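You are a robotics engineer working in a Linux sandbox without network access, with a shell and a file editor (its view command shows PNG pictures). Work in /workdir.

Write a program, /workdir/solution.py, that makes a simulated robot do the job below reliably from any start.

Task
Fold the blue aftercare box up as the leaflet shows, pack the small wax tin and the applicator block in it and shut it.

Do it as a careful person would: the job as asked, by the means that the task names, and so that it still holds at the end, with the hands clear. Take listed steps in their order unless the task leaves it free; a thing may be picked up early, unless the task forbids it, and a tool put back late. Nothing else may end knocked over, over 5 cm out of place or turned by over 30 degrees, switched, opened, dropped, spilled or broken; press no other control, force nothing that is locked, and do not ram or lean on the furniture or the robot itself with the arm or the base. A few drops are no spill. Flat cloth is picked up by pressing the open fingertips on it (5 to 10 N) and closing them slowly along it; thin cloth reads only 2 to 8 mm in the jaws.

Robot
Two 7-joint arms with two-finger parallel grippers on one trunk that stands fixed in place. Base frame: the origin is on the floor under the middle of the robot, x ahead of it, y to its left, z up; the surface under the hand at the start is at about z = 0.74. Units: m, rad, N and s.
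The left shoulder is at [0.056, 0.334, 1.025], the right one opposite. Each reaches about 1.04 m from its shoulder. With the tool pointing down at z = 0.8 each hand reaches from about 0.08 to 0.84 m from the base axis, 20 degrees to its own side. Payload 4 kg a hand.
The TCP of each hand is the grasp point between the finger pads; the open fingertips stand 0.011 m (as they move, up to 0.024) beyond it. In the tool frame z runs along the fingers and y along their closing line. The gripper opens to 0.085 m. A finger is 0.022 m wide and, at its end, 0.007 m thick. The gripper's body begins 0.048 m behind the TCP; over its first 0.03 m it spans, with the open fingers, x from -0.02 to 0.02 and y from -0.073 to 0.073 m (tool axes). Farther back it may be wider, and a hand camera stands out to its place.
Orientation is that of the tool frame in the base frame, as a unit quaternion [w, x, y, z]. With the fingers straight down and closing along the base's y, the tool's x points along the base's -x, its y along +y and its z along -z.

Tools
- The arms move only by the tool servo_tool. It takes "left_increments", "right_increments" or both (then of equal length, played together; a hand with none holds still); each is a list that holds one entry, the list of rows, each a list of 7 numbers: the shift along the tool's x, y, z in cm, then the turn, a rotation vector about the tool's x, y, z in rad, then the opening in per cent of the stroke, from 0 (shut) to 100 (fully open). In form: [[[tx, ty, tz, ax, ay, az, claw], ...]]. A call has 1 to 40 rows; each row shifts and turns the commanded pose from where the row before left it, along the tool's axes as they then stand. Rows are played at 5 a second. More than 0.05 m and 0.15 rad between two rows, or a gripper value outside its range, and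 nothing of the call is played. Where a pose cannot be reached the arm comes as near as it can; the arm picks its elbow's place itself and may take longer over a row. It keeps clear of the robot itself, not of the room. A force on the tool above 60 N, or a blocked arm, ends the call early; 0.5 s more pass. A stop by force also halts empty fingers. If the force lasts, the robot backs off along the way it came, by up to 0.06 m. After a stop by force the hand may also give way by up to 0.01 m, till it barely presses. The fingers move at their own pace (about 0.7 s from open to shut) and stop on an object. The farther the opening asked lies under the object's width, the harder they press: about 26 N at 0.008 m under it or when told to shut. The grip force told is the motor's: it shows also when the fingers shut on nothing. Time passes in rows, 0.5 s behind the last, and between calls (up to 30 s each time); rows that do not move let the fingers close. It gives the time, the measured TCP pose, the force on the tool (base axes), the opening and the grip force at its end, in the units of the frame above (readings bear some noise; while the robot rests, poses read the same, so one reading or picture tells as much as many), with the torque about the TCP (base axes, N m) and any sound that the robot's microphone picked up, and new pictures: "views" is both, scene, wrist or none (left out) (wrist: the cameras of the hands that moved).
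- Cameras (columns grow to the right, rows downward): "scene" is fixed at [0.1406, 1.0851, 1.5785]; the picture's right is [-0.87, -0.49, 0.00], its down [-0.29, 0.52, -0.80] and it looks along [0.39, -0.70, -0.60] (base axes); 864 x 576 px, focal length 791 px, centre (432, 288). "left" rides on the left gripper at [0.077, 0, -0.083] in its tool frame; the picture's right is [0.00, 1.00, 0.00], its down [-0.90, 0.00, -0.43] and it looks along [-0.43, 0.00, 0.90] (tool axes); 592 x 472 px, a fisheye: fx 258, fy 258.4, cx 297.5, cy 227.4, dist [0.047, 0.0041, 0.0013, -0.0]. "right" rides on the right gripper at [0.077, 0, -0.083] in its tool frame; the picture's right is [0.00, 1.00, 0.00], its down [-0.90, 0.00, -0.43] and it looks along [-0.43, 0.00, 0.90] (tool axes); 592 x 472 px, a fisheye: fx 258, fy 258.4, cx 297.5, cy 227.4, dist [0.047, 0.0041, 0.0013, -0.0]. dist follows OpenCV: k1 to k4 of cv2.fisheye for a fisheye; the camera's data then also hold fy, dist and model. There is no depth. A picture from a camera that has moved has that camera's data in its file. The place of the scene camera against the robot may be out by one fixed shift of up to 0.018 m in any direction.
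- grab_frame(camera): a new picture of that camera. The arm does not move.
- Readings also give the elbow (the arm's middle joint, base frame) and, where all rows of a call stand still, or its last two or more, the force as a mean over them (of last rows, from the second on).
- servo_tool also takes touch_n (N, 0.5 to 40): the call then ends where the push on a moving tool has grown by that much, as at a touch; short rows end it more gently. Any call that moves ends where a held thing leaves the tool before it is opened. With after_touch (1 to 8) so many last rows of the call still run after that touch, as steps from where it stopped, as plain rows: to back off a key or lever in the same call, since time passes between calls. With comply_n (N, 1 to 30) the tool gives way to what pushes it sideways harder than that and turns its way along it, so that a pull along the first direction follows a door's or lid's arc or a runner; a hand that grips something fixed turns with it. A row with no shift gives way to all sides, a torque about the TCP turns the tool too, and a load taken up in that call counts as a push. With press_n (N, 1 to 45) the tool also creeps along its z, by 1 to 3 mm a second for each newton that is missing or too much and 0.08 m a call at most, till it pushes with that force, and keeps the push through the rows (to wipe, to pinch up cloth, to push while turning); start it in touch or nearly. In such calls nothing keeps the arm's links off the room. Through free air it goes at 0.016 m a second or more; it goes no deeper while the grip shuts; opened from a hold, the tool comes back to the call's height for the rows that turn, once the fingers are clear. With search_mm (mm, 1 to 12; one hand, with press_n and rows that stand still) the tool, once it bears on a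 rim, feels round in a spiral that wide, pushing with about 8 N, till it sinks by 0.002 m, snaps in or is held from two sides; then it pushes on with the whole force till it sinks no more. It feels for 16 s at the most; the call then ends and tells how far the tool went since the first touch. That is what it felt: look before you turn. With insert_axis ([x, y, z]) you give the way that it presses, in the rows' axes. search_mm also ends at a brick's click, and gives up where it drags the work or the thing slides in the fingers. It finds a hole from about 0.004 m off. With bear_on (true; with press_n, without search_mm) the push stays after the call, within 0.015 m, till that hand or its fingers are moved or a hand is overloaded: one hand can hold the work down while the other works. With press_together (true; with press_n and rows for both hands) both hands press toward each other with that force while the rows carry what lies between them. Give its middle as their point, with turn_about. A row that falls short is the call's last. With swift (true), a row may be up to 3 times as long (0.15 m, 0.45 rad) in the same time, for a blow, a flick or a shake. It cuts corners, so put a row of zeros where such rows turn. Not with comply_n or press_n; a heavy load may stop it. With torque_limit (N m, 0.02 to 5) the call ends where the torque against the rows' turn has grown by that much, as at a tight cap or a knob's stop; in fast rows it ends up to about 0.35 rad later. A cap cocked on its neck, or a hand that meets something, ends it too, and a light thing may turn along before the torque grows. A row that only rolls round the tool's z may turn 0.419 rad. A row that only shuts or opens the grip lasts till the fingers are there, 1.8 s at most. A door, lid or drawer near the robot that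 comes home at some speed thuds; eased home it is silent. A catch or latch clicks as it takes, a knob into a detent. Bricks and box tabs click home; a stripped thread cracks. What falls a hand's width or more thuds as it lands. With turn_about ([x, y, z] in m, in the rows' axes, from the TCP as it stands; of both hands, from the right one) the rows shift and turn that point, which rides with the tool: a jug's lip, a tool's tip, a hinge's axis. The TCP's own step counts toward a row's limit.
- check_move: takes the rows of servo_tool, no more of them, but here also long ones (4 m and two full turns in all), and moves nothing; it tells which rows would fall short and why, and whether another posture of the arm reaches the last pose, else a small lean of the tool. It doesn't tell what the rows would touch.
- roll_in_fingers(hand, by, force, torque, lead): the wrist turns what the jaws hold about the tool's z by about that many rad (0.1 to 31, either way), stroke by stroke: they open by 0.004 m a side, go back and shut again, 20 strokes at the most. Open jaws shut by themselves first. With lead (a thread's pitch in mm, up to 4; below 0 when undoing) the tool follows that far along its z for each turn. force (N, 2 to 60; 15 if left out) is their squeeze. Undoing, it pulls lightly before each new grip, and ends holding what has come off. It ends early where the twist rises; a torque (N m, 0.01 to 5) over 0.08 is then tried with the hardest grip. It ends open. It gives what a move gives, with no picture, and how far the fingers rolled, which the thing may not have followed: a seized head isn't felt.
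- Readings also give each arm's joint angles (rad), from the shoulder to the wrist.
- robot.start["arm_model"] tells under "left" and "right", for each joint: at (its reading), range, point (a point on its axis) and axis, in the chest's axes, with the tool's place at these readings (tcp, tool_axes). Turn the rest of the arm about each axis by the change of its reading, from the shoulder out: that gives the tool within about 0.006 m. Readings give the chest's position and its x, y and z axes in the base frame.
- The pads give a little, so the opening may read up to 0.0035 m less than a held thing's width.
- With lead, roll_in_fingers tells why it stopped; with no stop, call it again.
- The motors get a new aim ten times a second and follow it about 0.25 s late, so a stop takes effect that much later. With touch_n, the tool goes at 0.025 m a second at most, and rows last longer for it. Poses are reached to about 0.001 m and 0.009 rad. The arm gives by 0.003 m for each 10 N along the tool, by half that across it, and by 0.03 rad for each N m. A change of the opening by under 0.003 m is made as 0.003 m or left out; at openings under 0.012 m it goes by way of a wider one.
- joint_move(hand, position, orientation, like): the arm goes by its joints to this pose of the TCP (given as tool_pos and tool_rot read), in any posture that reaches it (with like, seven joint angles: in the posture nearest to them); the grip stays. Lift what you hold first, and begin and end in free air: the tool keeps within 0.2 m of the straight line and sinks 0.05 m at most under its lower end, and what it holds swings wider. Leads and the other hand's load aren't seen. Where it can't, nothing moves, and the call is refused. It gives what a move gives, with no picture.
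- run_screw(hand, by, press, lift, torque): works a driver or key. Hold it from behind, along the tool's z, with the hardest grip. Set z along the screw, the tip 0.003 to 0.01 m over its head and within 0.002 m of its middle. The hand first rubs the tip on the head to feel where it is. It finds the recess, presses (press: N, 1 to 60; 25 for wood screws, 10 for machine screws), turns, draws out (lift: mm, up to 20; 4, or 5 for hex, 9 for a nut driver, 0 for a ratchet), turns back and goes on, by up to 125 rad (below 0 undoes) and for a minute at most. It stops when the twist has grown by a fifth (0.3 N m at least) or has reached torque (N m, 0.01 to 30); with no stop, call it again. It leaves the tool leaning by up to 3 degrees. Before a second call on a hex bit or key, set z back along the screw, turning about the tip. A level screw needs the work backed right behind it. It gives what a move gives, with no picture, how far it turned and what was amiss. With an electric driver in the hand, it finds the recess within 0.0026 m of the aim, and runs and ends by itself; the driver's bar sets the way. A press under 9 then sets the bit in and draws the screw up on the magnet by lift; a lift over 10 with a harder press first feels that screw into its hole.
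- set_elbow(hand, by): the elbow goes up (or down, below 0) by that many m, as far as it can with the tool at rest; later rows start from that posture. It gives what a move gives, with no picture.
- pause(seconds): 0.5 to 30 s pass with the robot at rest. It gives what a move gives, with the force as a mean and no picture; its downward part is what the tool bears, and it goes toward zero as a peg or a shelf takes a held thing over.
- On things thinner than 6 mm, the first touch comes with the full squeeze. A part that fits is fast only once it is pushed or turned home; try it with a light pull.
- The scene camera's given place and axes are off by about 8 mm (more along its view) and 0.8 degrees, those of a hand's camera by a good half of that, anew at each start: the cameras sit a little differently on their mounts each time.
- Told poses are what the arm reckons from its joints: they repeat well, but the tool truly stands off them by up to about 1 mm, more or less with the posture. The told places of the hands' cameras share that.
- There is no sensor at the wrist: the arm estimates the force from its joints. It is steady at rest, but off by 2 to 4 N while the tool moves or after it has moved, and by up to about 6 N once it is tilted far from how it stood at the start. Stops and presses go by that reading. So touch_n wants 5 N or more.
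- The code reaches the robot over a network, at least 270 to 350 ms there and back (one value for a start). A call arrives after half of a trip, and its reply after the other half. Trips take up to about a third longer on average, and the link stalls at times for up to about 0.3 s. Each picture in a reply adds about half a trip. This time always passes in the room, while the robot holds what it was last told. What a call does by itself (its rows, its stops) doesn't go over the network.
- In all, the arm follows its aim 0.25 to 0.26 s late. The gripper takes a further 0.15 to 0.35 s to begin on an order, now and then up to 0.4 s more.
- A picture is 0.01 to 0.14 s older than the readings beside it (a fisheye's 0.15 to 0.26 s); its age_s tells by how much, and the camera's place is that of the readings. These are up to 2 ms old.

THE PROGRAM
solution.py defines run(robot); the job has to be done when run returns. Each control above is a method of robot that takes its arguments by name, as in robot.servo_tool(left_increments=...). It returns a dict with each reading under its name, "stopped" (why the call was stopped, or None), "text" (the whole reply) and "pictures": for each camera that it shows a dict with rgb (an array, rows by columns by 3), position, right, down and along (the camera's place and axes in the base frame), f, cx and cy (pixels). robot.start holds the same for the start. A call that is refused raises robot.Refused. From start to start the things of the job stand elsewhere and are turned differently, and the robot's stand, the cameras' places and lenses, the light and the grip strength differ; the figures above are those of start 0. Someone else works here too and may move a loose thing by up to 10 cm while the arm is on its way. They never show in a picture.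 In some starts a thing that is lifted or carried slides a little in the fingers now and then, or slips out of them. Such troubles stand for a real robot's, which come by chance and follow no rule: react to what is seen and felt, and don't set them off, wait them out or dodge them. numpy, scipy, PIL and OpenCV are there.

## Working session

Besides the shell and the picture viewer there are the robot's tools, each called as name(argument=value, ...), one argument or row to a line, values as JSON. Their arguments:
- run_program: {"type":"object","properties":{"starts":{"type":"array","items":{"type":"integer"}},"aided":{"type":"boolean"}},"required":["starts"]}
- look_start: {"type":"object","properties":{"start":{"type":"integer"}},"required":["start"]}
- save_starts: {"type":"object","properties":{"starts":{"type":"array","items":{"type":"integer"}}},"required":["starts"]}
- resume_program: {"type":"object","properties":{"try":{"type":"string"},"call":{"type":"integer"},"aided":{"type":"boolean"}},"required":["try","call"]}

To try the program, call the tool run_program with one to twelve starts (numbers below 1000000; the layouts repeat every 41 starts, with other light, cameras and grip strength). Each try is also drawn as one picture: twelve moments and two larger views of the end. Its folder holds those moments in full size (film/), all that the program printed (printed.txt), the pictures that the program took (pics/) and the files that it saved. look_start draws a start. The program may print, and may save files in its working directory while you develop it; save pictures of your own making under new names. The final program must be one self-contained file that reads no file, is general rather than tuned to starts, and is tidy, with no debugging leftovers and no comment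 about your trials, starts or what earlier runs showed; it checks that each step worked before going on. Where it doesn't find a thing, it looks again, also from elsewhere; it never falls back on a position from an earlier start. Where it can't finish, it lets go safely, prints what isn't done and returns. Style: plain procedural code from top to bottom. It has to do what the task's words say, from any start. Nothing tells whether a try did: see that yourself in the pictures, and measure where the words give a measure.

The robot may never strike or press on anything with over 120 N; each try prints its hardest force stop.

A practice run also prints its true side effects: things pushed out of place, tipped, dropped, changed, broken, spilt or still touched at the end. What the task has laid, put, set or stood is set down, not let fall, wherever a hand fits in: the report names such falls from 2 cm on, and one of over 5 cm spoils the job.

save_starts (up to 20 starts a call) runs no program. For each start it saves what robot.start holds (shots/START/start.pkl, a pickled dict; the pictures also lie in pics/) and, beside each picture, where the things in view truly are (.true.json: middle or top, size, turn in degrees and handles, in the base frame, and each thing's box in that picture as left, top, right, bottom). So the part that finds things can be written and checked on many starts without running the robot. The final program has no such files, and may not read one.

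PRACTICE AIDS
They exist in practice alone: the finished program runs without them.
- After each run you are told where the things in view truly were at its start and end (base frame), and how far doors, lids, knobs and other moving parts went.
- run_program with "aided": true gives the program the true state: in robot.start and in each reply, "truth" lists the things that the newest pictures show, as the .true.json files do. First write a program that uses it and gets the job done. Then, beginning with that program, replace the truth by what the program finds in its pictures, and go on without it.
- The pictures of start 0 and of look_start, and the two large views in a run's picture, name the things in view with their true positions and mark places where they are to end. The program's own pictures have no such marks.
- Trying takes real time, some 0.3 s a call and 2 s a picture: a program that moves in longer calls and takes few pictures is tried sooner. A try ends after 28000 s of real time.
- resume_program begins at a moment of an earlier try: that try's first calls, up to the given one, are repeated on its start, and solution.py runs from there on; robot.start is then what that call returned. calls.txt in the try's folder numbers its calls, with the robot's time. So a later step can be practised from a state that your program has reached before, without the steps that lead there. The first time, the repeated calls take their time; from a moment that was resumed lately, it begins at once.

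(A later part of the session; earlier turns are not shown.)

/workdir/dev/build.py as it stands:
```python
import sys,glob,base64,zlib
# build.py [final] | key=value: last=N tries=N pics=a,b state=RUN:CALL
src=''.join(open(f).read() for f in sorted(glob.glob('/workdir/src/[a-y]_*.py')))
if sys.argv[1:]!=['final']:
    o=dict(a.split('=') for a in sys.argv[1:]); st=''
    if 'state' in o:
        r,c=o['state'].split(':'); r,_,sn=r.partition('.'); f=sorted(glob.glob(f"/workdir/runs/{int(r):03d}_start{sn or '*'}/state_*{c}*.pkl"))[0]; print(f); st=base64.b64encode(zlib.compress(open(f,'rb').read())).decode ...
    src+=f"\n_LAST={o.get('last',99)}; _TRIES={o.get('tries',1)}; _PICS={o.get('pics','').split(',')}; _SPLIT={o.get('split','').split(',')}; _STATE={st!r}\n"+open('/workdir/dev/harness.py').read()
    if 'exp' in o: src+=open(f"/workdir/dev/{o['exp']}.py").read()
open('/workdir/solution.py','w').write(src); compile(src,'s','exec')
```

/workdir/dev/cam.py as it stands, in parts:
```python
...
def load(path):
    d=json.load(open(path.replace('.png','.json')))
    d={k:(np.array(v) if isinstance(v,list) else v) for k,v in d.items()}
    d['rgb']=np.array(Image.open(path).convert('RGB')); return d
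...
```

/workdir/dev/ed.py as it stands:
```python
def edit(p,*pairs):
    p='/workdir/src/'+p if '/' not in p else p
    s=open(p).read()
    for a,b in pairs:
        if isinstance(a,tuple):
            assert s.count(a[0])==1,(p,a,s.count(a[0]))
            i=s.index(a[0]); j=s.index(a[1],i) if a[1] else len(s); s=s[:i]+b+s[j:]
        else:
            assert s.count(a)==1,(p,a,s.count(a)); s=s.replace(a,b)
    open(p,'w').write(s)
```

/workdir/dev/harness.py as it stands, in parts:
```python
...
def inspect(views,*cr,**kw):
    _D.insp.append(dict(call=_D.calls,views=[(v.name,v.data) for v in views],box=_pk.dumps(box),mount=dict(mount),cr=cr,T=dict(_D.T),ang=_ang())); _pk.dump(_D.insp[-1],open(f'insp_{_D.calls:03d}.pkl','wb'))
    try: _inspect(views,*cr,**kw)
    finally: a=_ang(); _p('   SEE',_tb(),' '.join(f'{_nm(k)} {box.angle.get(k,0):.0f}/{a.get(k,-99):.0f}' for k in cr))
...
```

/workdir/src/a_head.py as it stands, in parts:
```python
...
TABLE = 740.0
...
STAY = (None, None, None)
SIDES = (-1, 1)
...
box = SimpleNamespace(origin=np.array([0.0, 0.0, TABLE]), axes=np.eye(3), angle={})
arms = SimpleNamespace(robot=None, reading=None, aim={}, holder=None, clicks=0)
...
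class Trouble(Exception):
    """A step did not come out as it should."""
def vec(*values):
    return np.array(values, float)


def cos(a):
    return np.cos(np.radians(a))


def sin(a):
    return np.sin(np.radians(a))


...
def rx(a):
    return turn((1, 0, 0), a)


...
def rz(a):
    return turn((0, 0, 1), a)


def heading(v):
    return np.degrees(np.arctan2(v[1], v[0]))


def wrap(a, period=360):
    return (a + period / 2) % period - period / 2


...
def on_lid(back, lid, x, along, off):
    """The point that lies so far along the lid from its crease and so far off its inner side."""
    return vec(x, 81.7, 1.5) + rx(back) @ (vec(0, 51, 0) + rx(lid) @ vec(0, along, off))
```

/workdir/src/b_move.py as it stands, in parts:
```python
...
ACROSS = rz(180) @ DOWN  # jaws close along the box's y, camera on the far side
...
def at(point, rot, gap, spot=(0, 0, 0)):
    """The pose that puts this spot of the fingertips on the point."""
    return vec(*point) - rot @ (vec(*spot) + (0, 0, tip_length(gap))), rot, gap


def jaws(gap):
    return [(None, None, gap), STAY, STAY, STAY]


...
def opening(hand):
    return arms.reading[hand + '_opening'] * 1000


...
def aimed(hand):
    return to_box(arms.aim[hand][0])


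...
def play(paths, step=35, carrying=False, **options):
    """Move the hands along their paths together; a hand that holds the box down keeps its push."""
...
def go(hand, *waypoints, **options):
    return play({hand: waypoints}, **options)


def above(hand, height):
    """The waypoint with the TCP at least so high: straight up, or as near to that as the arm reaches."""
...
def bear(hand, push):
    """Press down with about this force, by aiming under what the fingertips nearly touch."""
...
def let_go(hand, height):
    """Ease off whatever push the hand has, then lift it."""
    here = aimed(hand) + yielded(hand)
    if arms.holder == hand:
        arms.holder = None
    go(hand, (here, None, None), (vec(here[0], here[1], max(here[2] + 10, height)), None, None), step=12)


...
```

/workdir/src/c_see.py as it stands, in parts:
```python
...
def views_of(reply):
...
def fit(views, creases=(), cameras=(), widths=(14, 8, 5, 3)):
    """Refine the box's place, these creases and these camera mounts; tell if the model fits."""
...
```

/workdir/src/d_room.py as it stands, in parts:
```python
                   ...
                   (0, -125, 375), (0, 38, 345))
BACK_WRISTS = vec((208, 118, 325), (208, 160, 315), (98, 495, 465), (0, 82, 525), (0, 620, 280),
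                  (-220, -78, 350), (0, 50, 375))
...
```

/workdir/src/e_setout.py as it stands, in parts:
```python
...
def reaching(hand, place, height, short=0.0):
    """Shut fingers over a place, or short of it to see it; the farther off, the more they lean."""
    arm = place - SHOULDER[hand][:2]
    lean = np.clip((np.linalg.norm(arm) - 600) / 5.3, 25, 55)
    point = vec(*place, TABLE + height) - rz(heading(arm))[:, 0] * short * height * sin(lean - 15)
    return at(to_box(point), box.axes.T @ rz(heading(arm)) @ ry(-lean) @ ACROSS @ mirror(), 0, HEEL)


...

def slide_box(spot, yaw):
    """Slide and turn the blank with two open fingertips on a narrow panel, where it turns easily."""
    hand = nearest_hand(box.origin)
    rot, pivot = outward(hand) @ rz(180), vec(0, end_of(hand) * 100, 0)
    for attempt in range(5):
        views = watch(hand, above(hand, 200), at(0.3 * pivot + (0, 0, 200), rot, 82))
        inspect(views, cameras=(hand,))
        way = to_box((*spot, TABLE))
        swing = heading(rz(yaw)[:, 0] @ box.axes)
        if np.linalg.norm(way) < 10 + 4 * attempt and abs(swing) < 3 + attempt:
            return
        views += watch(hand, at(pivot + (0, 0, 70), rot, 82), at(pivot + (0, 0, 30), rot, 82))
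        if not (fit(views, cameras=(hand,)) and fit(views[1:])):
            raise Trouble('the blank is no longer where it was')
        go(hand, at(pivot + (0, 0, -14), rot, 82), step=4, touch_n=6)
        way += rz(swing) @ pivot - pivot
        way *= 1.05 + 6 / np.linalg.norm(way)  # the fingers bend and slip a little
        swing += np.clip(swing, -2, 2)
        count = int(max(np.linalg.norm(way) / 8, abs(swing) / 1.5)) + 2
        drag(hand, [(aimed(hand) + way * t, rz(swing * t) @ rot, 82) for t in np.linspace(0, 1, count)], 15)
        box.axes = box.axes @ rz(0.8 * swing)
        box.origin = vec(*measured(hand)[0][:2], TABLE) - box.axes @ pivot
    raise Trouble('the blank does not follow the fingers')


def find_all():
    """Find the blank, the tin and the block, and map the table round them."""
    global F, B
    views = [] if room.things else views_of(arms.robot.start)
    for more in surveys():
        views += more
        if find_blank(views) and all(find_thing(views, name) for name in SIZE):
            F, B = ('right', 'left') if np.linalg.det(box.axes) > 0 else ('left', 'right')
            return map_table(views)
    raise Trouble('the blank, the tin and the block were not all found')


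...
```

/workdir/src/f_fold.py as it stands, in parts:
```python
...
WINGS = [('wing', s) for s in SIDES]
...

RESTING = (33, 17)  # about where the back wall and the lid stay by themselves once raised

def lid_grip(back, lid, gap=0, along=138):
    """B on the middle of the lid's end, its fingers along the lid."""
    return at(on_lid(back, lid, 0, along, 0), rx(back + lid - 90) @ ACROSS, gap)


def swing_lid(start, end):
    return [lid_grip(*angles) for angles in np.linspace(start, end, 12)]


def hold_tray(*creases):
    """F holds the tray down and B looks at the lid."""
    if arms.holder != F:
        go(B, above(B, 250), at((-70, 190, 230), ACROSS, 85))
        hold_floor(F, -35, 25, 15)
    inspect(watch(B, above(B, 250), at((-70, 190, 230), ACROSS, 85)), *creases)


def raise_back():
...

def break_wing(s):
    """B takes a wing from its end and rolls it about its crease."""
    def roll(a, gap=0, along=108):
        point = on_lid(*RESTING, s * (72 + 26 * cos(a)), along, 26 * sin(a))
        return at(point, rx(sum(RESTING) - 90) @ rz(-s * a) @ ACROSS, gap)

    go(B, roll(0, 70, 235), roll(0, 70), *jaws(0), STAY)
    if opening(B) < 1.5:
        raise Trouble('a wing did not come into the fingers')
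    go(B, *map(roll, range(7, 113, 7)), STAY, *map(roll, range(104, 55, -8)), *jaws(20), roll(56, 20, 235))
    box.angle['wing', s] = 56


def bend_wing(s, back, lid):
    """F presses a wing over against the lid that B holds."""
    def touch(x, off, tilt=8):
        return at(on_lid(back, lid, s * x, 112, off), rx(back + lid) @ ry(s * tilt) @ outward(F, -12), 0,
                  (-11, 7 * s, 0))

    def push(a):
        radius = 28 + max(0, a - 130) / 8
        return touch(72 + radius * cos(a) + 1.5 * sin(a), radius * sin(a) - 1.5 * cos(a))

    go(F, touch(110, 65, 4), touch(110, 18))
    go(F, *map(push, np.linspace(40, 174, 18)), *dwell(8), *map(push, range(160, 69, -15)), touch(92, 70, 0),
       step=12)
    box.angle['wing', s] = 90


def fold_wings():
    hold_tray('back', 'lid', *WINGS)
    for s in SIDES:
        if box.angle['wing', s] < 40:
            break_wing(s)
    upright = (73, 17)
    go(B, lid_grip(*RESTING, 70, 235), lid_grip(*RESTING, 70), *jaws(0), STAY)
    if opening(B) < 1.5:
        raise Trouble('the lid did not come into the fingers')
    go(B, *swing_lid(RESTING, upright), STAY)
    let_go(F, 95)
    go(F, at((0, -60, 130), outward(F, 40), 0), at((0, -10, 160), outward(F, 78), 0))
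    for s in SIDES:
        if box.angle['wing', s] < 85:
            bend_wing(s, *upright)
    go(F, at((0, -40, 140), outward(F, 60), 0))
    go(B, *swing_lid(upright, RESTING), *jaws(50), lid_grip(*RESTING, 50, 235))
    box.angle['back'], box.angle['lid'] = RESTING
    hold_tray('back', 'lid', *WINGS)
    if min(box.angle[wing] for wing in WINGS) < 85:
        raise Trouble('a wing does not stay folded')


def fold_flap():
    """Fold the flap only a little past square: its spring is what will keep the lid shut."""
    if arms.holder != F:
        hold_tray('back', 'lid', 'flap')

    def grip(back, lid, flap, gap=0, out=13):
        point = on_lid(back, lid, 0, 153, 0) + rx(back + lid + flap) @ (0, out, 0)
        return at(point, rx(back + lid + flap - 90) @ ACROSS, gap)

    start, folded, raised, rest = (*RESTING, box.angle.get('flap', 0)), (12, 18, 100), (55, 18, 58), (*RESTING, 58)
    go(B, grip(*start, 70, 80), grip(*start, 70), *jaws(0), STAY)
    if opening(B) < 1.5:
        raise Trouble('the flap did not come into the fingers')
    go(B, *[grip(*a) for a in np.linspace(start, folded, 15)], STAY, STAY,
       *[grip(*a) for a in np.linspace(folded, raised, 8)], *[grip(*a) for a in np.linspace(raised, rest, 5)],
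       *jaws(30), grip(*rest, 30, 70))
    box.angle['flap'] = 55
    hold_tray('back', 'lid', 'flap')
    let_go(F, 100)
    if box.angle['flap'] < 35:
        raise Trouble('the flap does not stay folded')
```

View /workdir/runs/076_start17/film.png

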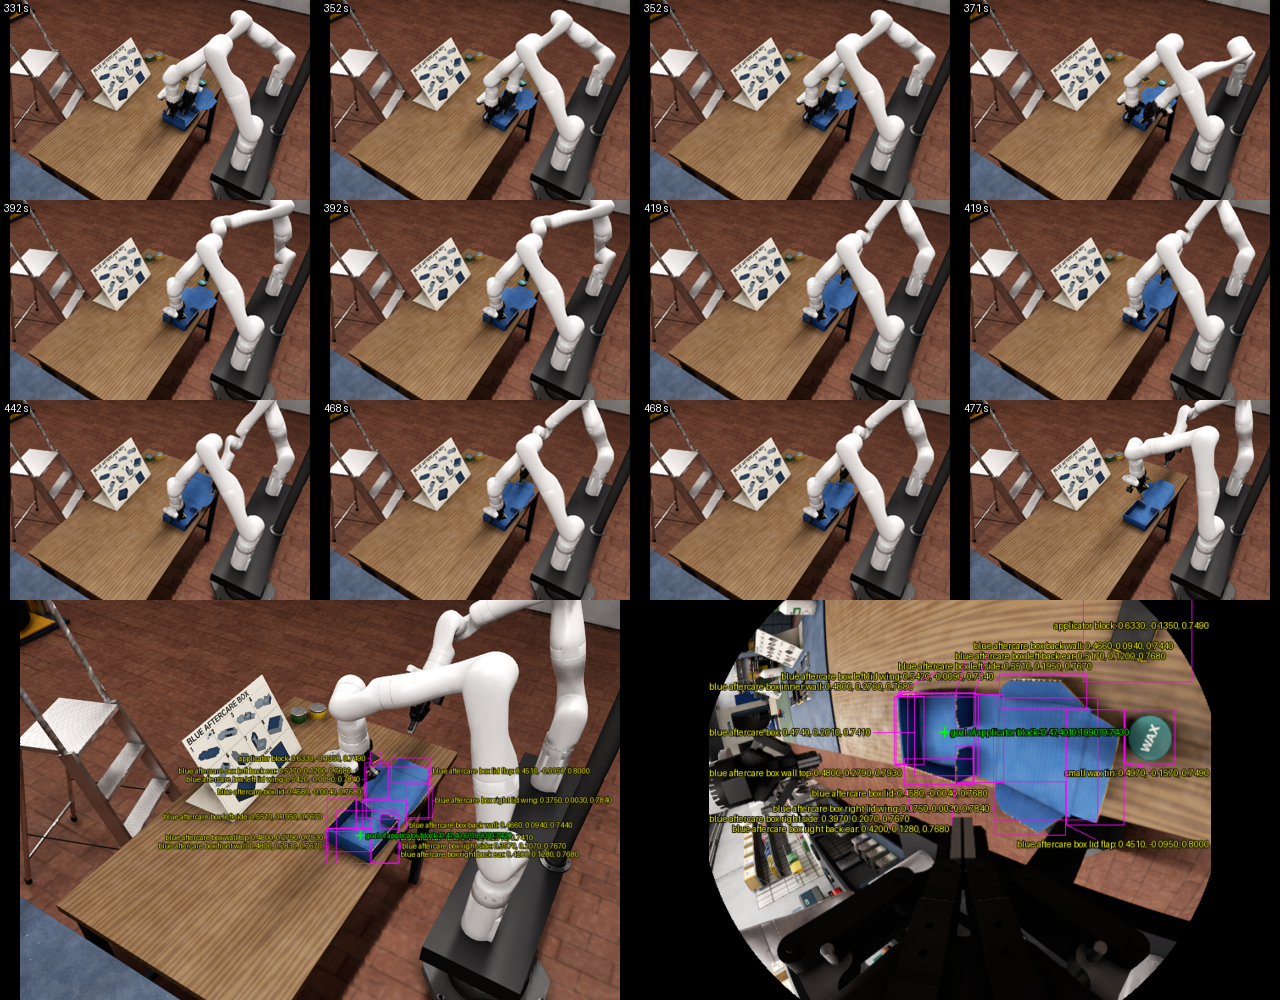

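```bash
cd /workdir && for r in 060 061 062 063 064 065 066 067; do echo "# $r"; grep -hE "^==|T .*(back|lid)=|SEE.*back" runs/${r}_*/dev.log | sed -E 's/box\[.*t[0-9]+//; s/(front|top|inner|s[-+]|e[-+]+)=[-0-9.]+ //g' | cut -c1-110 | head -24; done
```

```text
# 060
# 061
# 062
== fold_sides at call 18 [546.  131.8] -5.5 [-1.6 -0.9 11.4  0.4  0.3  0.2] [-1.3  4.  -8.3 -0.1  0.2 -0.3]
== fold_back_ears at call 45 [548.2 131.3] -5.1
== fold_front_ears at call 58 [546.7 130.8] -5.4
== raise_front at call 70 [546. 129.] -5.4
== lock_front at call 78 [546. 129.] -5.4
     T back=-1.1 
     T back=-0.1 
     T back=-1.1 
     T back=-0.1 
     T back=-1.3 
     T back=-0.0 
     T back=-0.9 
     T back=-0.1 
== TROUBLE the tabs did not click home
# 063
== fold_sides at call 18 [546.  131.8] -5.5 [-1.6 -0.9 11.4  0.4  0.3  0.2] [-1.3  4.  -8.3 -0.1  0.2 -0.3]
== fold_back_ears at call 47 [548.4 130.8] -5.5
== fold_front_ears at call 60 [547.8 131.1] -5.7
== raise_front at call 72 [547.2 128.4] -5.9
== lock_front at call 80 [547.2 128.4] -5.9
     T back=-0.7 
     T back=-0.2 
== raise_back at call 100 [547.2 128.4] -5.9
   SEE  back 0/0 lid 0/-0
== fold_wings at call 113 [548.8 129.5] -5.3
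     T back=29.5 
   SEE  back 30/30 lid 12/-0 w- 1/0 w+ -2/0
     T back=59.7 lid=27.9 w-=167.4 w+=52.9 
     T back=58.6 lid=29.1 w-=88.4 w+=159.5 
     T back=30.0 
   SEE  back 29/30 lid 17/29 w- 88/88 w+ 84/160
== TROUBLE a wing does not stay folded
# 064
== fold_wings at call 113 [548.8 129.5] -5.3
     T back=29.5 
   SEE  back 30/30 lid 12/-99 w- 1/0 w+ -1/-99
     T back=30.2 w-=99.7 
   SEE  back 29/30 lid 16/-99 w- 100/100 w+ 96/-99
== fold_flap at call 135 [550.  135.2] -4.8
     T lid=22.3 flap=96.6 w+=96.4 
     T back=25.8 flap=51.0 
   SEE  back 26/26 lid 15/-99 flap 54/51
== pack_tin at call 140 [550.4 135.5] -4.9
     T lid=15.3 
== pack_block at call 151 [550.4 135.5] -4.9
== TROUBLE the block was not found
# 065
== pack_block at call 151 [550.4 135.5] -4.9
     T back=25.7 lid=15.3 flap=51.0 w-=99.7 w+=96.4 
== TROUBLE right hand out of reach, approached as far as the arm can: row 3 (row 3: joint 4 at its end (1 is a
# 066
== pack_block at call 151 [550.4 135.5] -4.9
     T back=25.7 lid=15.3 flap=51.0 w-=99.7 w+=96.4 
== shut at call 168 [550.4 135.5] -4.9
   SEE  back 25/-99 lid 15/15
     T back=90.5 lid=60.2 
== TROUBLE the box does not look as it should
# 067
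== shut at call 168 [550.4 135.5] -4.9
     T lid=15.3 flap=51.0 w-=99.7 w+=96.4 
   SEE  back 26/-99 lid 14/15
     T back=25.7 
     T back=90.6 lid=59.3 
     T back=86.7 lid=65.5 flap=96.5 
     T back=87.6 lid=81.3 flap=93.6 
     T back=86.8 lid=83.0 flap=92.3 
     T back=88.1 lid=93.0 flap=86.8 
     T lid=93.9 flap=85.9 
     T lid=94.8 flap=85.0 
== TROUBLE the box does not look as it should
```

```bash
cd /workdir && cat > /tmp/e.py <<'E'
exec(open('dev/ed.py').read())
edit('f_fold.py',("RESTING = (33, 17)","RESTING = (31, 14)"),
(("def break_wing(s):","def bend_wing"),'''def see_lid(*creases):
    """The angles of the back wall and the lid; if these have sunk too low to be taken, they are raised."""
    hold_tray('back', 'lid', *creases)
    if box.angle['back'] + box.angle['lid'] < 28:
        raise_back()
        hold_tray('back', 'lid', *creases)
    return box.angle['back'], box.angle['lid']


def break_wing(s, back, lid):
    """B takes a wing from its end and rolls it about its crease."""
    def roll(a, gap=0, along=108):
        point = on_lid(back, lid, s * (72 + 26 * cos(a)), along, 26 * sin(a))
        return at(point, rx(back + lid - 90) @ rz(-s * a) @ ACROSS, gap)

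    go(B, roll(0, 70, 235), roll(0, 70), *jaws(0), STAY)
    if opening(B) < 1.5:
        raise Trouble('a wing did not come into the fingers')
    go(B, *map(roll, range(7, 113, 7)), STAY, *map(roll, range(104, 55, -8)), *jaws(20), roll(56, 20, 235))
    box.angle['wing', s] = 56


'''),
(("def fold_wings():","    let_go(F, 95)"),'''def fold_wings():
    rest, upright = see_lid(*WINGS), (73, 17)
    for s in SIDES:
        if box.angle['wing', s] < 40:
            break_wing(s, rest[0] + 2, rest[1] + 2)
            rest = see_lid(*WINGS)
    go(B, lid_grip(*rest, 75, 235), lid_grip(*rest, 75), *jaws(0), STAY)
    if opening(B) < 1.5:
        raise Trouble('the lid did not come into the fingers')
    go(B, *swing_lid(rest, upright), STAY)
'''),
("""    if arms.holder != F:
        hold_tray('back', 'lid', 'flap')
""","""    if arms.holder != F:
        see_lid('flap')
"""),
("""    start, folded, raised, rest = (*RESTING, box.angle.get('flap', 0)), (12, 18, 100), (55, 18, 58), (*RESTING, 58)
""","""    start = [box.angle.get(name, 0) for name in ('back', 'lid', 'flap')]
    folded, raised, rest = (12, 18, 100), (55, 18, 58), (*RESTING, 58)
"""))
edit('d_room.py',("(98, 495, 465)","(98, 530, 420)"))
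E
python3 /tmp/e.py; cat dev/t3.py; python3 - <<'E'
import json,glob,numpy as np
for s in range(41):
    T={}
    for f in glob.glob(f'/workdir/shots/{s}/**/*.true.json',recursive=True):
        d=json.load(open(f)); d=d if isinstance(d,list) else d.get('things') or d.get('truth')
        for t in d: T[t['name']]=t
    b=T['blue aftercare box']; c=np.array(b['centre'][:2])*1000; y=np.radians(b['yaw']+90); ay=np.array([np.cos(y),np.sin(y)])
    sg=np.sign(ay[1]); SF=np.array([60,-334*sg]); SB=-SF*[-1,1]
    print(s,c.round(),b['yaw'],[int(np.linalg.norm(c+ay*a-S)) for a,S in ((-165,SF),(-105,SF),(170,SB))],end=' | ' if s%2==0 else '\n')
E
```

```text
exec(open('dev/vt.py').read())
sys.path.insert(0,'dev'); from geo import truth,pose
ims=[]
for s in range(41):
    T=truth(s); vs=views_of(pickle.load(open(f'shots/{s}/start.pkl','rb'))); c,a=pose(T); t=time.time()
    room.things={}; ok=find_blank(vs); e=box.origin[:2]-c[:2]*1000; ea=wrap(heading(box.axes[:,1])-90-np.degrees(a))
    o=f"{s} {'' if ok and np.abs(e).max()<7 and abs(ea)<1 else (ok,e,ea)}"
    for n,k in(('small wax tin','tin'),('applicator block','block')):
        r=find_thing(vs,k); tc=np.array(T[n]['centre'][:2])*1000
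        if r is None or np.abs(r[0]-tc).max()>14: o+=f" {k} {None if r is None else r[0]-tc}"; room.things[k]=tc
    map_table(vs); F,B=('right','left') if np.linalg.det(box.axes)>0 else ('left','right')
    spot,dy,way=choose_workplace(); ax=rz(dy)@box.axes
    sp=[int(np.linalg.norm(vec(*spot,740)+w@ax.T-SHOULDER[h],axis=1).max()) for h,w in((F,FRONT_WRISTS),(B,BACK_WRISTS))]
    print(o,spot,round(heading(ax[:,0])),sp,int(on_map(room.inside,spot)),[k for k,p in room.things.items() if np.linalg.norm(way-p,axis=1).min()<RADIUS[k]+10],end=' | ')
    tops=np.array([from_above(v,v.rgb,MAP,0) for v in vs if v.name!='scene']); im=np.ascontiguousarray(tops.max(0).astype(np.uint8))
    im[abs(room.inside)<5]=(255,255,0); im[abs(room.clear)<5]=(255,0,0); im[abs(depth_in(footprint(spot,ax,MAP.shape[:2],MAP_CORNER)))<5]=(0,0,120)
    for p in spot+SWEPT@ax[:2,:2].T: cv2.circle(im,tuple(int(x) for x in ((p-MAP_CORNER)/CELL)[::-1]),2,(255,0,255),-1)
    im=cv2.resize(im[270:40:-1,420:50:-1],None,fx=.72,fy=.72,interpolation=cv2.INTER_AREA); cv2.putText(im,str(s),(3,15),0,0.5,(0,255,0),2); ims.append(im)
print(time.time()-t)
ims.append(ims[0]*0)
cv2.imwrite('dev/m.png',np.vstack([np.hstack(ims[i:i+7]) for i in range(0,42,7)])[...,::-1])
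0 [656. 206.] 15.0 [743, 762, 553] | 1 [555. 273.] -19.0 [630, 685, 559]
2 [586.  54.] 13.0 [607, 619, 500] | 3 [661. 158.] 5.0 [697, 722, 586]
4 [565. 140.] -10.0 [569, 611, 535] | 5 [638. 133.] 24.0 [718, 723, 510]
6 [580. 178.] -14.0 [595, 642, 561] | 7 [552. 183.] 3.0 [612, 646, 483]
8 [628.  48.] 20.0 [664, 667, 525] | 9 [531. 193.] -28.0 [547, 605, 550]
10 [570. 284.] -13.0 [657, 708, 560] | 11 [435. 533.] 70.0 [968, 956, 335]
12 [557.  79.] 30.0 [639, 636, 425] | 13 [544. 138.] -21.0 [530, 582, 546]
14 [554. 150.] 26.0 [658, 665, 420] | 15 [570.  59.] 40.0 [671, 656, 426]
16 [598. 251.] 4.0 [691, 726, 533] | 17 [619. 323.] 161.0 [629, 599, 707]
18 [590.  49.] 14.0 [611, 622, 503] | 19 [567. 132.] 20.0 [643, 655, 450]
20 [557. 277.] 29.0 [742, 754, 424] | 21 [504. 112.] -8.0 [507, 548, 470]
22 [533. 155.] -13.0 [545, 592, 511] | 23 [561. 135.] -11.0 [560, 604, 534]
24 [664. 170.] 9.0 [716, 738, 577] | 25 [558. 184.] -13.0 [583, 630, 536]
26 [497. 126.] -11.0 [503, 548, 471] | 27 [679. 252.] 20.0 [801, 816, 566]
28 [549. 133.] -16.0 [540, 587, 537] | 29 [573.  44.] -41.0 [477, 535, 645]
30 [679. 335.] -178.0 [635, 624, 799] | 31 [625.  91.] 9.0 [646, 664, 543]
32 [597. 194.] 32.0 [735, 737, 446] | 33 [556. 157.] 14.0 [629, 650, 455]
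34 [671. 130.] -8.0 [660, 696, 635] | 35 [532. 131.] -29.0 [506, 562, 557]
36 [704. 280.] 28.0 [860, 867, 572] | 37 [559. 187.] 7.0 [630, 660, 478]
38 [509. 204.] 168.0 [484, 471, 556] | 39 [627.  46.] -5.0 [593, 622, 593]
40 [622. 172.] 22.0 [716, 727, 498] | 
```

```bash
cd /workdir && cat > /tmp/e.py <<'E'
exec(open('dev/ed.py').read())
edit('e_setout.py',(("def slide_box(spot, yaw):","def find_all"),'''def slide_box(spot, yaw):
    """Slide and turn the blank with the fingertips of both hands."""
    grips = {F: vec(0, -105, 0), B: vec(0, 175, 0)}

    def over(hand, height, short=0.0, share=0.0):
        place = (box.origin + rz(swing * share) @ box.axes @ grips[hand])[:2] + way * share
        return reaching(hand, place, height, short)

    def look_from(height, short):
        paths = {hand: [above(hand, height), over(hand, height, short), STAY, STAY] for hand in grips}
        return views_of(play(paths, views='wrist'))

    way, swing = vec(0, 0), 0
    for attempt in range(4):
        inspect(look_from(200, 0.8), cameras=tuple(grips))
        way, swing = spot - box.origin[:2], wrap(yaw - heading(box.axes[:, 0]))
        length = np.linalg.norm(way) + 2.5 * abs(swing)
        if np.linalg.norm(way) < 10 + 5 * attempt and abs(swing) < 3 + attempt:
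            return
        if not fit(look_from(45, 0)):
            raise Trouble('the blank is no longer where it was')
        play({hand: [over(hand, 7)] for hand in grips}, step=15)
        depth = {}
        for hand in grips:
            bear(hand, 12)
            depth[hand] = aimed(hand) - over(hand, 7)[0]
        shares = np.linspace(0, 1.02 + 4 / length, int(length / 8) + 3)
        play({hand: [(point + depth[hand], rot, gap) for point, rot, gap in (over(hand, 7, 0, t) for t in shares)]
              for hand in grips})
        for hand in grips:
            let_go(hand, 60)
        box.origin, box.axes = vec(*spot, TABLE), rz(swing) @ box.axes
    raise Trouble('the blank does not follow the fingers')


'''))
E
python3 /tmp/e.py; python3 dev/build.py tries=2
```

```text
(no output)
```

run_program(
  starts=[5,27,13,38],
  aided=true,
)

```text
start 5: the program ran to its end; ended at 492 s after 157 calls; force stops 0; side effects: none; picture: runs/077_start5/film.png
truly, at the start (base frame, m): blue aftercare box middle [0.638, 0.133, 0.741], turned 24.0 degrees; small wax tin middle [0.59, -0.123, 0.749], turned 62.0 degrees; blue aftercare box inside top [0.637, 0.135, 0.743], turned 24.0 degrees; applicator block middle [0.748, -0.128, 0.749], turned 90.0 degrees; blue aftercare box left back ear middle [0.501, 0.191, 0.741], turned to 0.0 degrees (shut 90.0, open 0.0); blue aftercare box left lid wing middle [0.469, 0.292, 0.741], turned to 0.0 degrees (shut 90.0, open 0.0); blue aftercare box back wall middle [0.595, 0.232, 0.741], turned to -0.0 degrees (shut 90.0, open 0.0); blue aftercare box lid middle [0.554, 0.325, 0.741], turned to 0.0 degrees (shut 90.0, open 0.0); blue aftercare box left side middle [0.544, 0.093, 0.741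], turned to -0.0 degrees (shut 90.0, open 0.0); blue aftercare box lid flap middle [0.515, 0.415, 0.741], turned to 0.0 degrees (shut 90.0, open 0.0); blue aftercare box left front ear middle [0.587, -0.006, 0.741], turned to -0.0 degrees (shut 90.0, open 0.0); blue aftercare box right lid wing middle [0.637, 0.365, 0.741], turned to 0.0 degrees (shut 90.0, open 0.0); blue aftercare box right back ear middle [0.688, 0.272, 0.741], turned to 0.0 degrees (shut 90.0, open 0.0); blue aftercare box right side middle [0.731, 0.174, 0.741], turned to -0.0 degrees (shut 90.0, open 0.0); blue aftercare box inner wall middle [0.703, -0.017, 0.741], turned to 0.0 degrees (shut 90.0, open 0.0); blue aftercare box front wall middle [0.68, 0.035, 0.741], turned to -0.0 degrees (shut 90.0, open 0.0)
truly, at the end (base frame, m): blue aftercare box middle [0.544, 0.132, 0.742], turned 4.0 degrees; small wax tin middle [0.59, -0.123, 0.749], turned 62.0 degrees; blue aftercare box inside top [0.544, 0.134, 0.743], turned 4.0 degrees; applicator block middle [0.748, -0.128, 0.749], turned 90.0 degrees; blue aftercare box inner wall middle [0.551, 0.034, 0.806], turned to 67.7 degrees (shut 90.0, open 0.0); blue aftercare box wall top middle [0.552, 0.017, 0.785], turned to 15.0 degrees (shut 90.0, open 0.0); blue aftercare box right front ear middle [0.598, 0.057, 0.769], turned to 88.4 degrees (shut 90.0, open 0.0); blue aftercare box left front ear middle [0.501, 0.05, 0.769], turned to 88.4 degrees (shut 90.0, open 0.0); blue aftercare box front wall middle [0.551, 0.035, 0.762], turned to 51.4 degrees (shut 90.0, open 0.0); blue aftercare box right back ear middle [0.587, 0.212, 0.768], turned to 92.4 degrees (shut 90.0, open 0.0); blue aftercare box left back ear middle [0.489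, 0.205, 0.768], turned to 92.7 degrees (shut 90.0, open 0.0); blue aftercare box right side middle [0.622, 0.138, 0.767], turned to 86.9 degrees (shut 90.0, open 0.0); blue aftercare box left side middle [0.466, 0.126, 0.767], turned to 86.9 degrees (shut 90.0, open 0.0); blue aftercare box back wall middle [0.536, 0.239, 0.741], turned to -0.0 degrees (shut 90.0, open 0.0); blue aftercare box lid middle [0.528, 0.341, 0.741], turned to -0.0 degrees (shut 90.0, open 0.0); blue aftercare box right lid wing middle [0.62, 0.351, 0.742], turned to 0.1 degrees (shut 90.0, open 0.0)
truly, parts that move: blue aftercare box left back ear turns from 90 (shut) to 0 (open) degrees: 0 at the start, -27.9 to 157.4 on the way, 92.7 at the end; blue aftercare box left lid wing turns from 90 (shut) to 0 (open) degrees: 0 at the start, 0 to 0.1 on the way, 0.1 at the end; blue aftercare box back wall turns from 90 (shut) to 0 (open) degrees: -0 at the start, -0 to -0 on the way, -0 at the end; blue aftercare box lid turns from 90 (shut) to 0 (open) degrees: 0 at the start, 0 to 0 on the way, -0 at the end; blue aftercare box left side turns from 90 (shut) to 0 (open) degrees: -0 at the start, -0 to 146.8 on the way, 86.9 at the end; blue aftercare box lid flap turns from 90 (shut) to 0 (open) degrees: 0 at the start, 0 to 0 on the way, 0 at the end; blue aftercare box left front ear turns from 90 (shut) to 0 (open) degrees: -0 at the start, -27.9 to 159.1 on the way, 88.4 at the end; blue aftercare box right lid wing turns from 90 (shut) to 0 (open) degrees: 0 at the start, 0 to 0.1 on the way, 0.1 at the end
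Trying to set the blank out: the blank does not follow the fingers
Trying to roll the front wall over and lock it: the end panel did not roll over
Trying to roll the front wall over and lock it: the box does not look as it should
Not done: roll the front wall over and lock it; raise the back wall; fold the wings; fold the flap; pack the tin; pack the block; shut the lid

start 27: the program ran to its end; ended at 679 s after 182 calls; force stops 0; side effects: none; picture: runs/077_start27/film.png
truly, at the start (base frame, m): blue aftercare box middle [0.679, 0.252, 0.741], turned 20.0 degrees; small wax tin middle [0.676, -0.077, 0.749], turned 112.0 degrees; blue aftercare box inside top [0.679, 0.254, 0.743], turned 20.0 degrees; applicator block middle [0.769, -0.185, 0.749], turned -123.0 degrees; blue aftercare box left back ear middle [0.547, 0.317, 0.741], turned to 0.0 degrees (shut 90.0, open 0.0); blue aftercare box left side middle [0.583, 0.217, 0.741], turned to -0.0 degrees (shut 90.0, open 0.0); blue aftercare box left lid wing middle [0.52, 0.42, 0.741], turned to 0.0 degrees (shut 90.0, open 0.0); blue aftercare box back wall middle [0.642, 0.353, 0.741], turned to -0.0 degrees (shut 90.0, open 0.0); blue aftercare box left front ear middle [0.621, 0.116, 0.741], turned to -0.0 degrees (shut 90.0, open 0.0); blue aftercare box lid middle [0.607, 0.449, 0.741], turned to 0.0 degrees (shut 90.0, open 0.0); blue aftercare box front wall middle [0.716, 0.152, 0.741], turned to -0.0 degrees (shut 90.0, open 0.0); blue aftercare box wall top middle [0.726, 0.125, 0.741], turned to -0.0 degrees (shut 90.0, open 0.0); blue aftercare box right back ear middle [0.738, 0.388, 0.741], turned to 0.0 degrees (shut 90.0, open 0.0); blue aftercare box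 lid flap middle [0.573, 0.54, 0.741], turned to 0.0 degrees (shut 90.0, open 0.0); blue aftercare box right side middle [0.775, 0.288, 0.741], turned to -0.0 degrees (shut 90.0, open 0.0); blue aftercare box inner wall middle [0.736, 0.098, 0.741], turned to 0.0 degrees (shut 90.0, open 0.0)
truly, at the end (base frame, m): blue aftercare box middle [0.552, 0.138, 0.741], turned 1.0 degrees; small wax tin middle [0.553, 0.104, 0.752], turned 173.0 degrees; blue aftercare box inside top [0.552, 0.139, 0.743], turned 1.0 degrees; applicator block middle [0.769, -0.185, 0.749], turned -123.0 degrees; blue aftercare box lid flap middle [0.549, 0.377, 0.889], turned to 49.3 degrees (shut 90.0, open 0.0); blue aftercare box left lid wing middle [0.48, 0.309, 0.834], turned to 96.1 degrees (shut 90.0, open 0.0); blue aftercare box lid middle [0.55, 0.321, 0.817], turned to 13.1 degrees (shut 90.0, open 0.0); blue aftercare box wall top middle [0.553, 0.059, 0.793], turned to 88.9 degrees (shut 90.0, open 0.0); blue aftercare box front wall middle [0.553, 0.056, 0.767], turned to 89.4 degrees (shut 90.0, open 0.0); scent pot middle [1.02, -0.27, 0.76], turned -99.0 degrees; blue aftercare box inner wall middle [0.553, 0.063, 0.767], turned to 90.3 degrees (shut 90.0, open 0.0); blue aftercare box right lid wing middle [0.62, 0.311, 0.834], turned to 95.3 degrees (shut 90.0, open 0.0); blue aftercare box right side middle [0.629, 0.139, 0.767], turned to 89.2 degrees (shut 90.0, open 0.0); scent pot middle [1.07, -0.21, 0.76], turned -85.0 degrees; blue aftercare box left back ear middle [0.503, 0.214, 0.767], turned to 92.4 degrees (shut 90.0, open 0.0); blue aftercare box back wall middle [0.551, 0.242, 0.754], turned to 28.9 degrees (shut 90.0, open 0.0)
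truly, parts that move: blue aftercare box left back ear turns from 90 (shut) to 0 (open) degrees: 0 at the start, -26.8 to 157 on the way, 92.4 at the end; blue aftercare box left side turns from 90 (shut) to 0 (open) degrees: -0 at the start, -0.5 to 145.9 on the way, 89.2 at the end; blue aftercare box left lid wing turns from 90 (shut) to 0 (open) degrees: 0 at the start, 0 to 161.7 on the way, 96.1 at the end; blue aftercare box back wall turns from 90 (shut) to 0 (open) degrees: -0 at the start, -1.2 to 60.2 on the way, 28.9 at the end; blue aftercare box left front ear turns from 90 (shut) to 0 (open) degrees: -0 at the start, -26.8 to 158.8 on the way, 89.6 at the end; blue aftercare box lid turns from 90 (shut) to 0 (open) degrees: 0 at the start, -0.6 to 42.2 on the way, 13.1 at the end; blue aftercare box front wall turns from 90 (shut) to 0 (open) degrees: -0 at the start, -0 to 90.9 on the way, 89.4 at the end; blue aftercare box wall top turns from 90 (shut) to 0 (open) degrees: -0 at the start, -2.7 to 90 on the way, 88.9 at the end
Trying to pack the block: the block is no longer where it was
Trying to pack the block: the block is no longer where it was
Not done: pack the block; shut the lid

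start 13: the program ran to its end; ended at 675 s after 184 calls; force stops 0; side effects: none; picture: runs/077_start13/film.png
truly, at the start (base frame, m): blue aftercare box middle [0.544, 0.138, 0.741], turned -21.0 degrees; small wax tin middle [0.624, -0.183, 0.749], turned -60.0 degrees; blue aftercare box inside top [0.544, 0.14, 0.743], turned -21.0 degrees; applicator block middle [0.833, -0.067, 0.749], turned 33.0 degrees; blue aftercare box left back ear middle [0.487, 0.274, 0.741], turned to 0.0 degrees (shut 90.0, open 0.0); blue aftercare box left side middle [0.448, 0.175, 0.741], turned to -0.0 degrees (shut 90.0, open 0.0); blue aftercare box back wall middle [0.582, 0.238, 0.741], turned to -0.0 degrees (shut 90.0, open 0.0); blue aftercare box left lid wing middle [0.534, 0.37, 0.741], turned to 0.0 degrees (shut 90.0, open 0.0); blue aftercare box lid middle [0.619, 0.334, 0.741], turned to 0.0 degrees (shut 90.0, open 0.0); blue aftercare box inner wall middle [0.484, -0.015, 0.741], turned to 0.0 degrees (shut 90.0, open 0.0); blue aftercare box left front ear middle [0.41, 0.075, 0.741], turned to -0.0 degrees (shut 90.0, open 0.0); blue aftercare box wall top middle [0.495, 0.011, 0.741], turned to -0.0 degrees (shut 90.0, open 0.0); blue aftercare box right back ear middle [0.677, 0.201, 0.741], turned to 0.0 degrees (shut 90.0, open 0.0); blue aftercare box right front ear middle [0.6, 0.001, 0.741], turned to -0.0 degrees (shut 90.0, open 0.0); blue aftercare box front wall middle [0.505, 0.038, 0.741], turned to -0.0 degrees (shut 90.0, open 0.0); blue aftercare box right side middle [0.639, 0.102, 0.741], turned to -0.0 degrees (shut 90.0, open 0.0)
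truly, at the end (base frame, m): blue aftercare box middle [0.475, 0.083, 0.741], turned -2.0 degrees; small wax tin middle [0.474, 0.049, 0.752], turned 4.0 degrees; blue aftercare box inside top [0.475, 0.085, 0.743], turned -2.0 degrees; applicator block middle [0.833, -0.067, 0.749], turned 33.0 degrees; blue aftercare box lid flap middle [0.483, 0.33, 0.882], turned to 50.2 degrees (shut 90.0, open 0.0); blue aftercare box left lid wing middle [0.412, 0.262, 0.831], turned to 97.9 degrees (shut 90.0, open 0.0); blue aftercare box right front ear middle [0.52, 0.003, 0.767], turned to 89.6 degrees (shut 90.0, open 0.0); blue aftercare box right side middle [0.552, 0.08, 0.767], turned to 89.3 degrees (shut 90.0, open 0.0); blue aftercare box wall top middle [0.472, 0.004, 0.793], turned to 89.1 degrees (shut 90.0, open 0.0); blue aftercare box lid middle [0.481, 0.269, 0.814], turned to 7.7 degrees (shut 90.0, open 0.0); blue aftercare box front wall middle [0.472, 0.001, 0.767], turned to 89.4 degrees (shut 90.0, open 0.0); blue aftercare box inner wall middle [0.472, 0.008, 0.767], turned to 90.1 degrees (shut 90.0, open 0.0); scent pot middle [0.97, -0.26, 0.76], turned -85.0 degrees; scent pot middle [0.92, -0.32, 0.76], turned -99.0 degrees; leaflet middle [0.858, 0.209, 0.873], turned -86.0 degrees; blue aftercare box right lid wing middle [0.551, 0.257, 0.831], turned to 96.1 degrees (shut 90.0, open 0.0)
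truly, parts that move: blue aftercare box left back ear turns from 90 (shut) to 0 (open) degrees: 0 at the start, -35.6 to 156.7 on the way, 92.2 at the end; blue aftercare box left side turns from 90 (shut) to 0 (open) degrees: -0 at the start, -0 to 148.7 on the way, 89.3 at the end; blue aftercare box back wall turns from 90 (shut) to 0 (open) degrees: -0 at the start, -0.8 to 67.2 on the way, 30 at the end; blue aftercare box left lid wing turns from 90 (shut) to 0 (open) degrees: 0 at the start, 0 to 164.6 on the way, 97.9 at the end; blue aftercare box lid turns from 90 (shut) to 0 (open) degrees: 0 at the start, 0 to 28.6 on the way, 7.7 at the end; blue aftercare box inner wall turns from 90 (shut) to 0 (open) degrees: 0 at the start, -6.3 to 121 on the way, 90.1 at the end; blue aftercare box left front ear turns from 90 (shut) to 0 (open) degrees: -0 at the start, -35.6 to 157.5 on the way, 89.6 at the end; blue aftercare box wall top turns from 90 (shut) to 0 (open) degrees: -0 at the start, -2.6 to 90.3 on the way, 89.1 at the end
Trying to raise the back wall: the lid did not come into the fingers
Trying to pack the block: the block is no longer where it was
Trying to pack the block: the block is no longer where it was
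Not done: pack the block; shut the lid

start 38: the program ran to its end; ended at 749 s after 200 calls; force stops 0; side effects: none; picture: runs/077_start38/film.png
truly, at the start (base frame, m): blue aftercare box middle [0.509, 0.204, 0.741], turned 168.0 degrees; small wax tin middle [0.624, -0.206, 0.749], turned -96.0 degrees; blue aftercare box inside top [0.508, 0.202, 0.743], turned 168.0 degrees; applicator block middle [0.707, -0.09, 0.749], turned -70.0 degrees; blue aftercare box lid flap middle [0.447, -0.097, 0.741], turned to 0.0 degrees (shut 90.0, open 0.0); blue aftercare box right front ear middle [0.431, 0.33, 0.741], turned to -0.0 degrees (shut 90.0, open 0.0); blue aftercare box front wall middle [0.531, 0.309, 0.741], turned to -0.0 degrees (shut 90.0, open 0.0); blue aftercare box right side middle [0.409, 0.224, 0.741], turned to -0.0 degrees (shut 90.0, open 0.0); blue aftercare box wall top middle [0.536, 0.337, 0.741], turned to -0.0 degrees (shut 90.0, open 0.0); blue aftercare box left lid wing middle [0.556, -0.023, 0.741], turned to 0.0 degrees (shut 90.0, open 0.0); blue aftercare box inner wall middle [0.542, 0.365, 0.741], turned to 0.0 degrees (shut 90.0, open 0.0); blue aftercare box lid middle [0.466, -0.001, 0.741], turned to -0.0 degrees (shut 90.0, open 0.0); blue aftercare box left front ear middle [0.63, 0.288, 0.741], turned to -0.0 degrees (shut 90.0, open 0.0); blue aftercare box left side middle [0.609, 0.183, 0.741], turned to -0.0 degrees (shut 90.0, open 0.0); blue aftercare box right back ear middle [0.387, 0.12, 0.741], turned to 0.0 degrees (shut 90.0, open 0.0); blue aftercare box back wall middle [0.487, 0.099, 0.741], turned to -0.0 degrees (shut 90.0, open 0.0)
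truly, at the end (base frame, m): blue aftercare box inside top [0.462, 0.11, 0.743], turned 177.0 degrees; blue aftercare box wall top middle [0.465, 0.19, 0.793], turned to 81.3 degrees (shut 90.0, open 0.0); blue aftercare box lid flap middle [0.465, 0.182, 0.77], turned to 86.8 degrees (shut 90.0, open 0.0); blue aftercare box front wall middle [0.465, 0.193, 0.767], turned to 89.5 degrees (shut 90.0, open 0.0); blue aftercare box inner wall middle [0.465, 0.186, 0.768], turned to 97.8 degrees (shut 90.0, open 0.0); blue aftercare box lid middle [0.461, 0.104, 0.792], turned to 93.0 degrees (shut 90.0, open 0.0); blue aftercare box left lid wing middle [0.531, 0.104, 0.772], turned to 96.2 degrees (shut 90.0, open 0.0); blue aftercare box left side middle [0.538, 0.108, 0.767], turned to 89.4 degrees (shut 90.0, open 0.0); blue aftercare box right side middle [0.385, 0.115, 0.767], turned to 89.4 degrees (shut 90.0, open 0.0); blue aftercare box back wall middle [0.458, 0.029, 0.767], turned to 87.6 degrees (shut 90.0, open 0.0); leaflet middle [0.859, 0.22, 0.873], turned -72.0 degrees
truly, parts that move: blue aftercare box lid flap turns from 90 (shut) to 0 (open) degrees: 0 at the start, -2.6 to 99.5 on the way, 86.8 at the end; blue aftercare box right front ear turns from 90 (shut) to 0 (open) degrees: -0 at the start, -26.6 to 159.1 on the way, 89.6 at the end; blue aftercare box front wall turns from 90 (shut) to 0 (open) degrees: -0 at the start, -0 to 91.2 on the way, 89.5 at the end; blue aftercare box right side turns from 90 (shut) to 0 (open) degrees: -0 at the start, -0 to 145.9 on the way, 89.4 at the end; blue aftercare box wall top turns from 90 (shut) to 0 (open) degrees: -0 at the start, -2.8 to 82.1 on the way, 81.3 at the end; blue aftercare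 box left lid wing turns from 90 (shut) to 0 (open) degrees: 0 at the start, 0 to 162.6 on the way, 96.2 at the end; blue aftercare box inner wall turns from 90 (shut) to 0 (open) degrees: 0 at the start, -6.3 to 121 on the way, 97.8 at the end; blue aftercare box lid turns from 90 (shut) to 0 (open) degrees: -0 at the start, -0.1 to 93 on the way, 93 at the end
Trying to raise the back wall: the lid did not come into the fingers
Trying to fold the flap: right hand out of reach, approached as far as the arm can: row 24 (row 24: the arm would meet the other arm; short by 0.008 m and 0.0 rad)
The right hand could not draw back fully: right hand out of reach, approached as far as the arm can: row 2 (row 2: the arm would meet the other arm; short by 0.015 m and 0.0 rad)
The left hand could not draw back fully: left hand out of reach, approached as far as the arm can: row 1 (row 1: the arm would meet the other arm; short by 0.011 m and 0.0 rad)
The box is folded, packed and shut.
```

```bash
cd /workdir && dev/l 77.5 . 34 175; dev/l 77.5 '== lock_front' 8 170
```

```text
/workdir/runs/077_start5
== set_out at call 0 [0. 0.] 0.0
1 5s unwind<set_out
2 9s unwind<set_out
3 12s surveys<find_all F[498.9 -109.2 291.2] e[-1.1 0.8 0.2] f[1 1 2] o85.2/0 B[469.3 330 290.8] e[-0.7 0 -0.2] f[0 0 0] o85.2/0 
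 T box[638. 133. 1.] 24.0d t0
 SEE tin [590. -122.] (array([0., 1.]), -62, 0.749, 0)
 SEE block [746. -128.] (array([-2., 0.]), 0, 0.749, 0)
4 19s look_from<slide_box F[-29.1 -107.6 225.8] e[-1.4 1.1 -0.6] f[1 0 3] o0.0/20 B[-25 188 225.7] e[-0.3 -0.1 -0.7] f[-1 0 0] o0.0/20 
 T box[1.6 0.2 1.] 0.8d t0
 SEE box[-1.2 2. 1.] 0.2d t0 
5 22s look_from<slide_box F[-2.3 -103.3 70.6] e[-2.2 1.8 -0.8] f[1 0 2] o0.0/20 B[-0.5 175.3 70.5] e[-0.4 0.2 -0.9] f[-1 1 1] o0.0/21 
 T box[-1.2 2. 1.] 0.2d t0
6 24s slide_box<set_out F[-2.4 -102.4 32.6] e[-2.2 2.6 -0.8] f[1 0 1] o0.0/20 B[-0.6 175.4 31.9] e[-0.5 0.3 -1.5] f[-1 1 1] o0.0/20 
7 26s bear<slide_box F[-2.8 -102.8 28.4] e[0.3 2.6 7.9] f[0 0 10] o0.0/16 
8 27s bear<slide_box F[-2.9 -102.7 28.4] e[1.7 2.9 10.8] f[1 0 11] o0.0/15 
9 29s bear<slide_box B[-0.6 175.2 28.5] e[1.2 -0.7 4.8] f[-1 1 10] o0.0/15 hold[-2.9 -102.7][1 0 11] 
10 30s bear<slide_box B[-0.8 175.3 28.4] e[2.1 -1.1 6.4] f[-1 1 13] o0.0/16 hold[-2.9 -102.7][1 0 11] 
11 36s slide_box<set_out F[-148 -54.2 28.7] e[5.2 -0.3 11.1] f[6 -3 13] o0.0/14 hold[-30.6 200.8][1 -1 10] 
12 37s let_go<slide_box F[-150.1 -52.6 60.6] e[-2.1 1.6 0.6] f[1 1 2] o0.0/20 hold[-30.7 200.9][1 -1 10] 
13 39s let_go<slide_box B[-30.3 201 59.7] e[0.4 0.2 -0.3] f[0 1 0] o0.0/20 
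14 42s look_from<slide_box F[-24.6 -122 226.8] e[-2.3 -0.1 0.4] f[1 1 2] o0.0/20 B[-28.1 176.5 225.4] e[-0.2 -0.3 -1] f[-1 1 1] o0.0/20 
 T box[27. 1. 2.] 9.0d t0
 SEE box[-2.4 2.2 2.] -0.4d t0 
15 45s look_from<slide_box F[-3.2 -104.1 71.2] e[-3 1 -0.2] f[1 0 3] o0.0/20 B[-0.2 175.6 70] e[0 0.5 -1.4] f[0 0 0] o0.0/20 
 T box[-2.4 2.2 2.] -0.4d t0
16 47s slide_box<set_out F[-3.4 -103.4 33.5] e[-3.2 1.7 0.1] f[0 -1 2] o0.0/20 B[-0.4 174.5 32] e[-0.2 -0.5 -1.4] f[-1 1 0] o0.0/20 
17 48s bear<slide_box F[-3.3 -104.2 28.6] e[-1 1.9 6.5] f[2 -1 10] o0.0/15 
18 50s bear<slide_box F[-3.3 -104.2 28.5] e[-1.6 2.2 9.2] f[0 -1 14] o0.0/15 
19 51s bear<slide_box B[-0.7 175.3 28.6] e[1.1 -0.2 4.4] f[-1 0 8] o0.0/15 hold[-3.3 -104.3][0 -1 15] 
20 53s bear<slide_box B[-0.8 175.3 28.5] e[1.9 -0.1 6.4] f[-1 1 12] o0.0/15 hold[-3.3 -104.3][0 -1 14] 
21 55s slide_box<set_out F[-48.8 -97.5 29.2] e[3.7 1 9.9] f[7 1 11] o0.0/15 hold[-1.3 176.5][-2 -1 12] 
22 57s let_go<slide_box F[-52 -97.1 60.3] e[-3.2 0.4 0.3] f[0 0 1] o0.0/20 hold[-1.3 176.5][-2 -1 12] 
23 58s let_go<slide_box B[-1.5 176.8 59.9] e[-0.2 0.3 -0.1] f[-2 1 -1] o0.0/20 
24 61s look_from<slide_box F[-24.9 -121.5 227.5] e[-2.6 0.4 1.1] f[1 -1 2] o0.0/20 B[-28.9 176.4 225.6] e[-1 -0.4 -0.8] f[-1 0 0] o0.0/21 
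/workdir/runs/077_start5
== lock_front at call 136 [545.4 130.7] 4.2
137 437s lock_front F[25 -189.7 64.2] e[0 0.2 0.2] f[0 0 0] o44.9/0 hold[0.1 38.6][0 2 30] 
138 446s lock_front F[25.6 -67.2 57.1] e[0.6 2.9 6] f[0 2 7] o36.0/2 hold[0.1 38.6][0 1 29] 
139 450s lock_front F[25.6 -70.5 50.7] e[0.6 7.5 16.5] f[-2 4 20] o25.2/22 hold[0.1 38.5][1 1 29] 
== TROUBLE the end panel did not roll over
140 453s clear_hands F[25.4 -70.9 49.7] e[0.4 7.1 15.5] f[3 1 3] o47.2/1 hold[0.2 38.5][0 2 30] 
141 454s let_go<clear_hands F[25.9 -71.1 61] e[0.5 -0.1 1.3] f[1 2 1] o47.2/1 hold[0.2 38.5][0 1 30] 
142 456s clear_hands F[25.9 -70.7 120.2] e[0.5 0.3 0.5] f[1 -1 0] o46.8/0 hold[0.2 38.5][0 1 29] 
```

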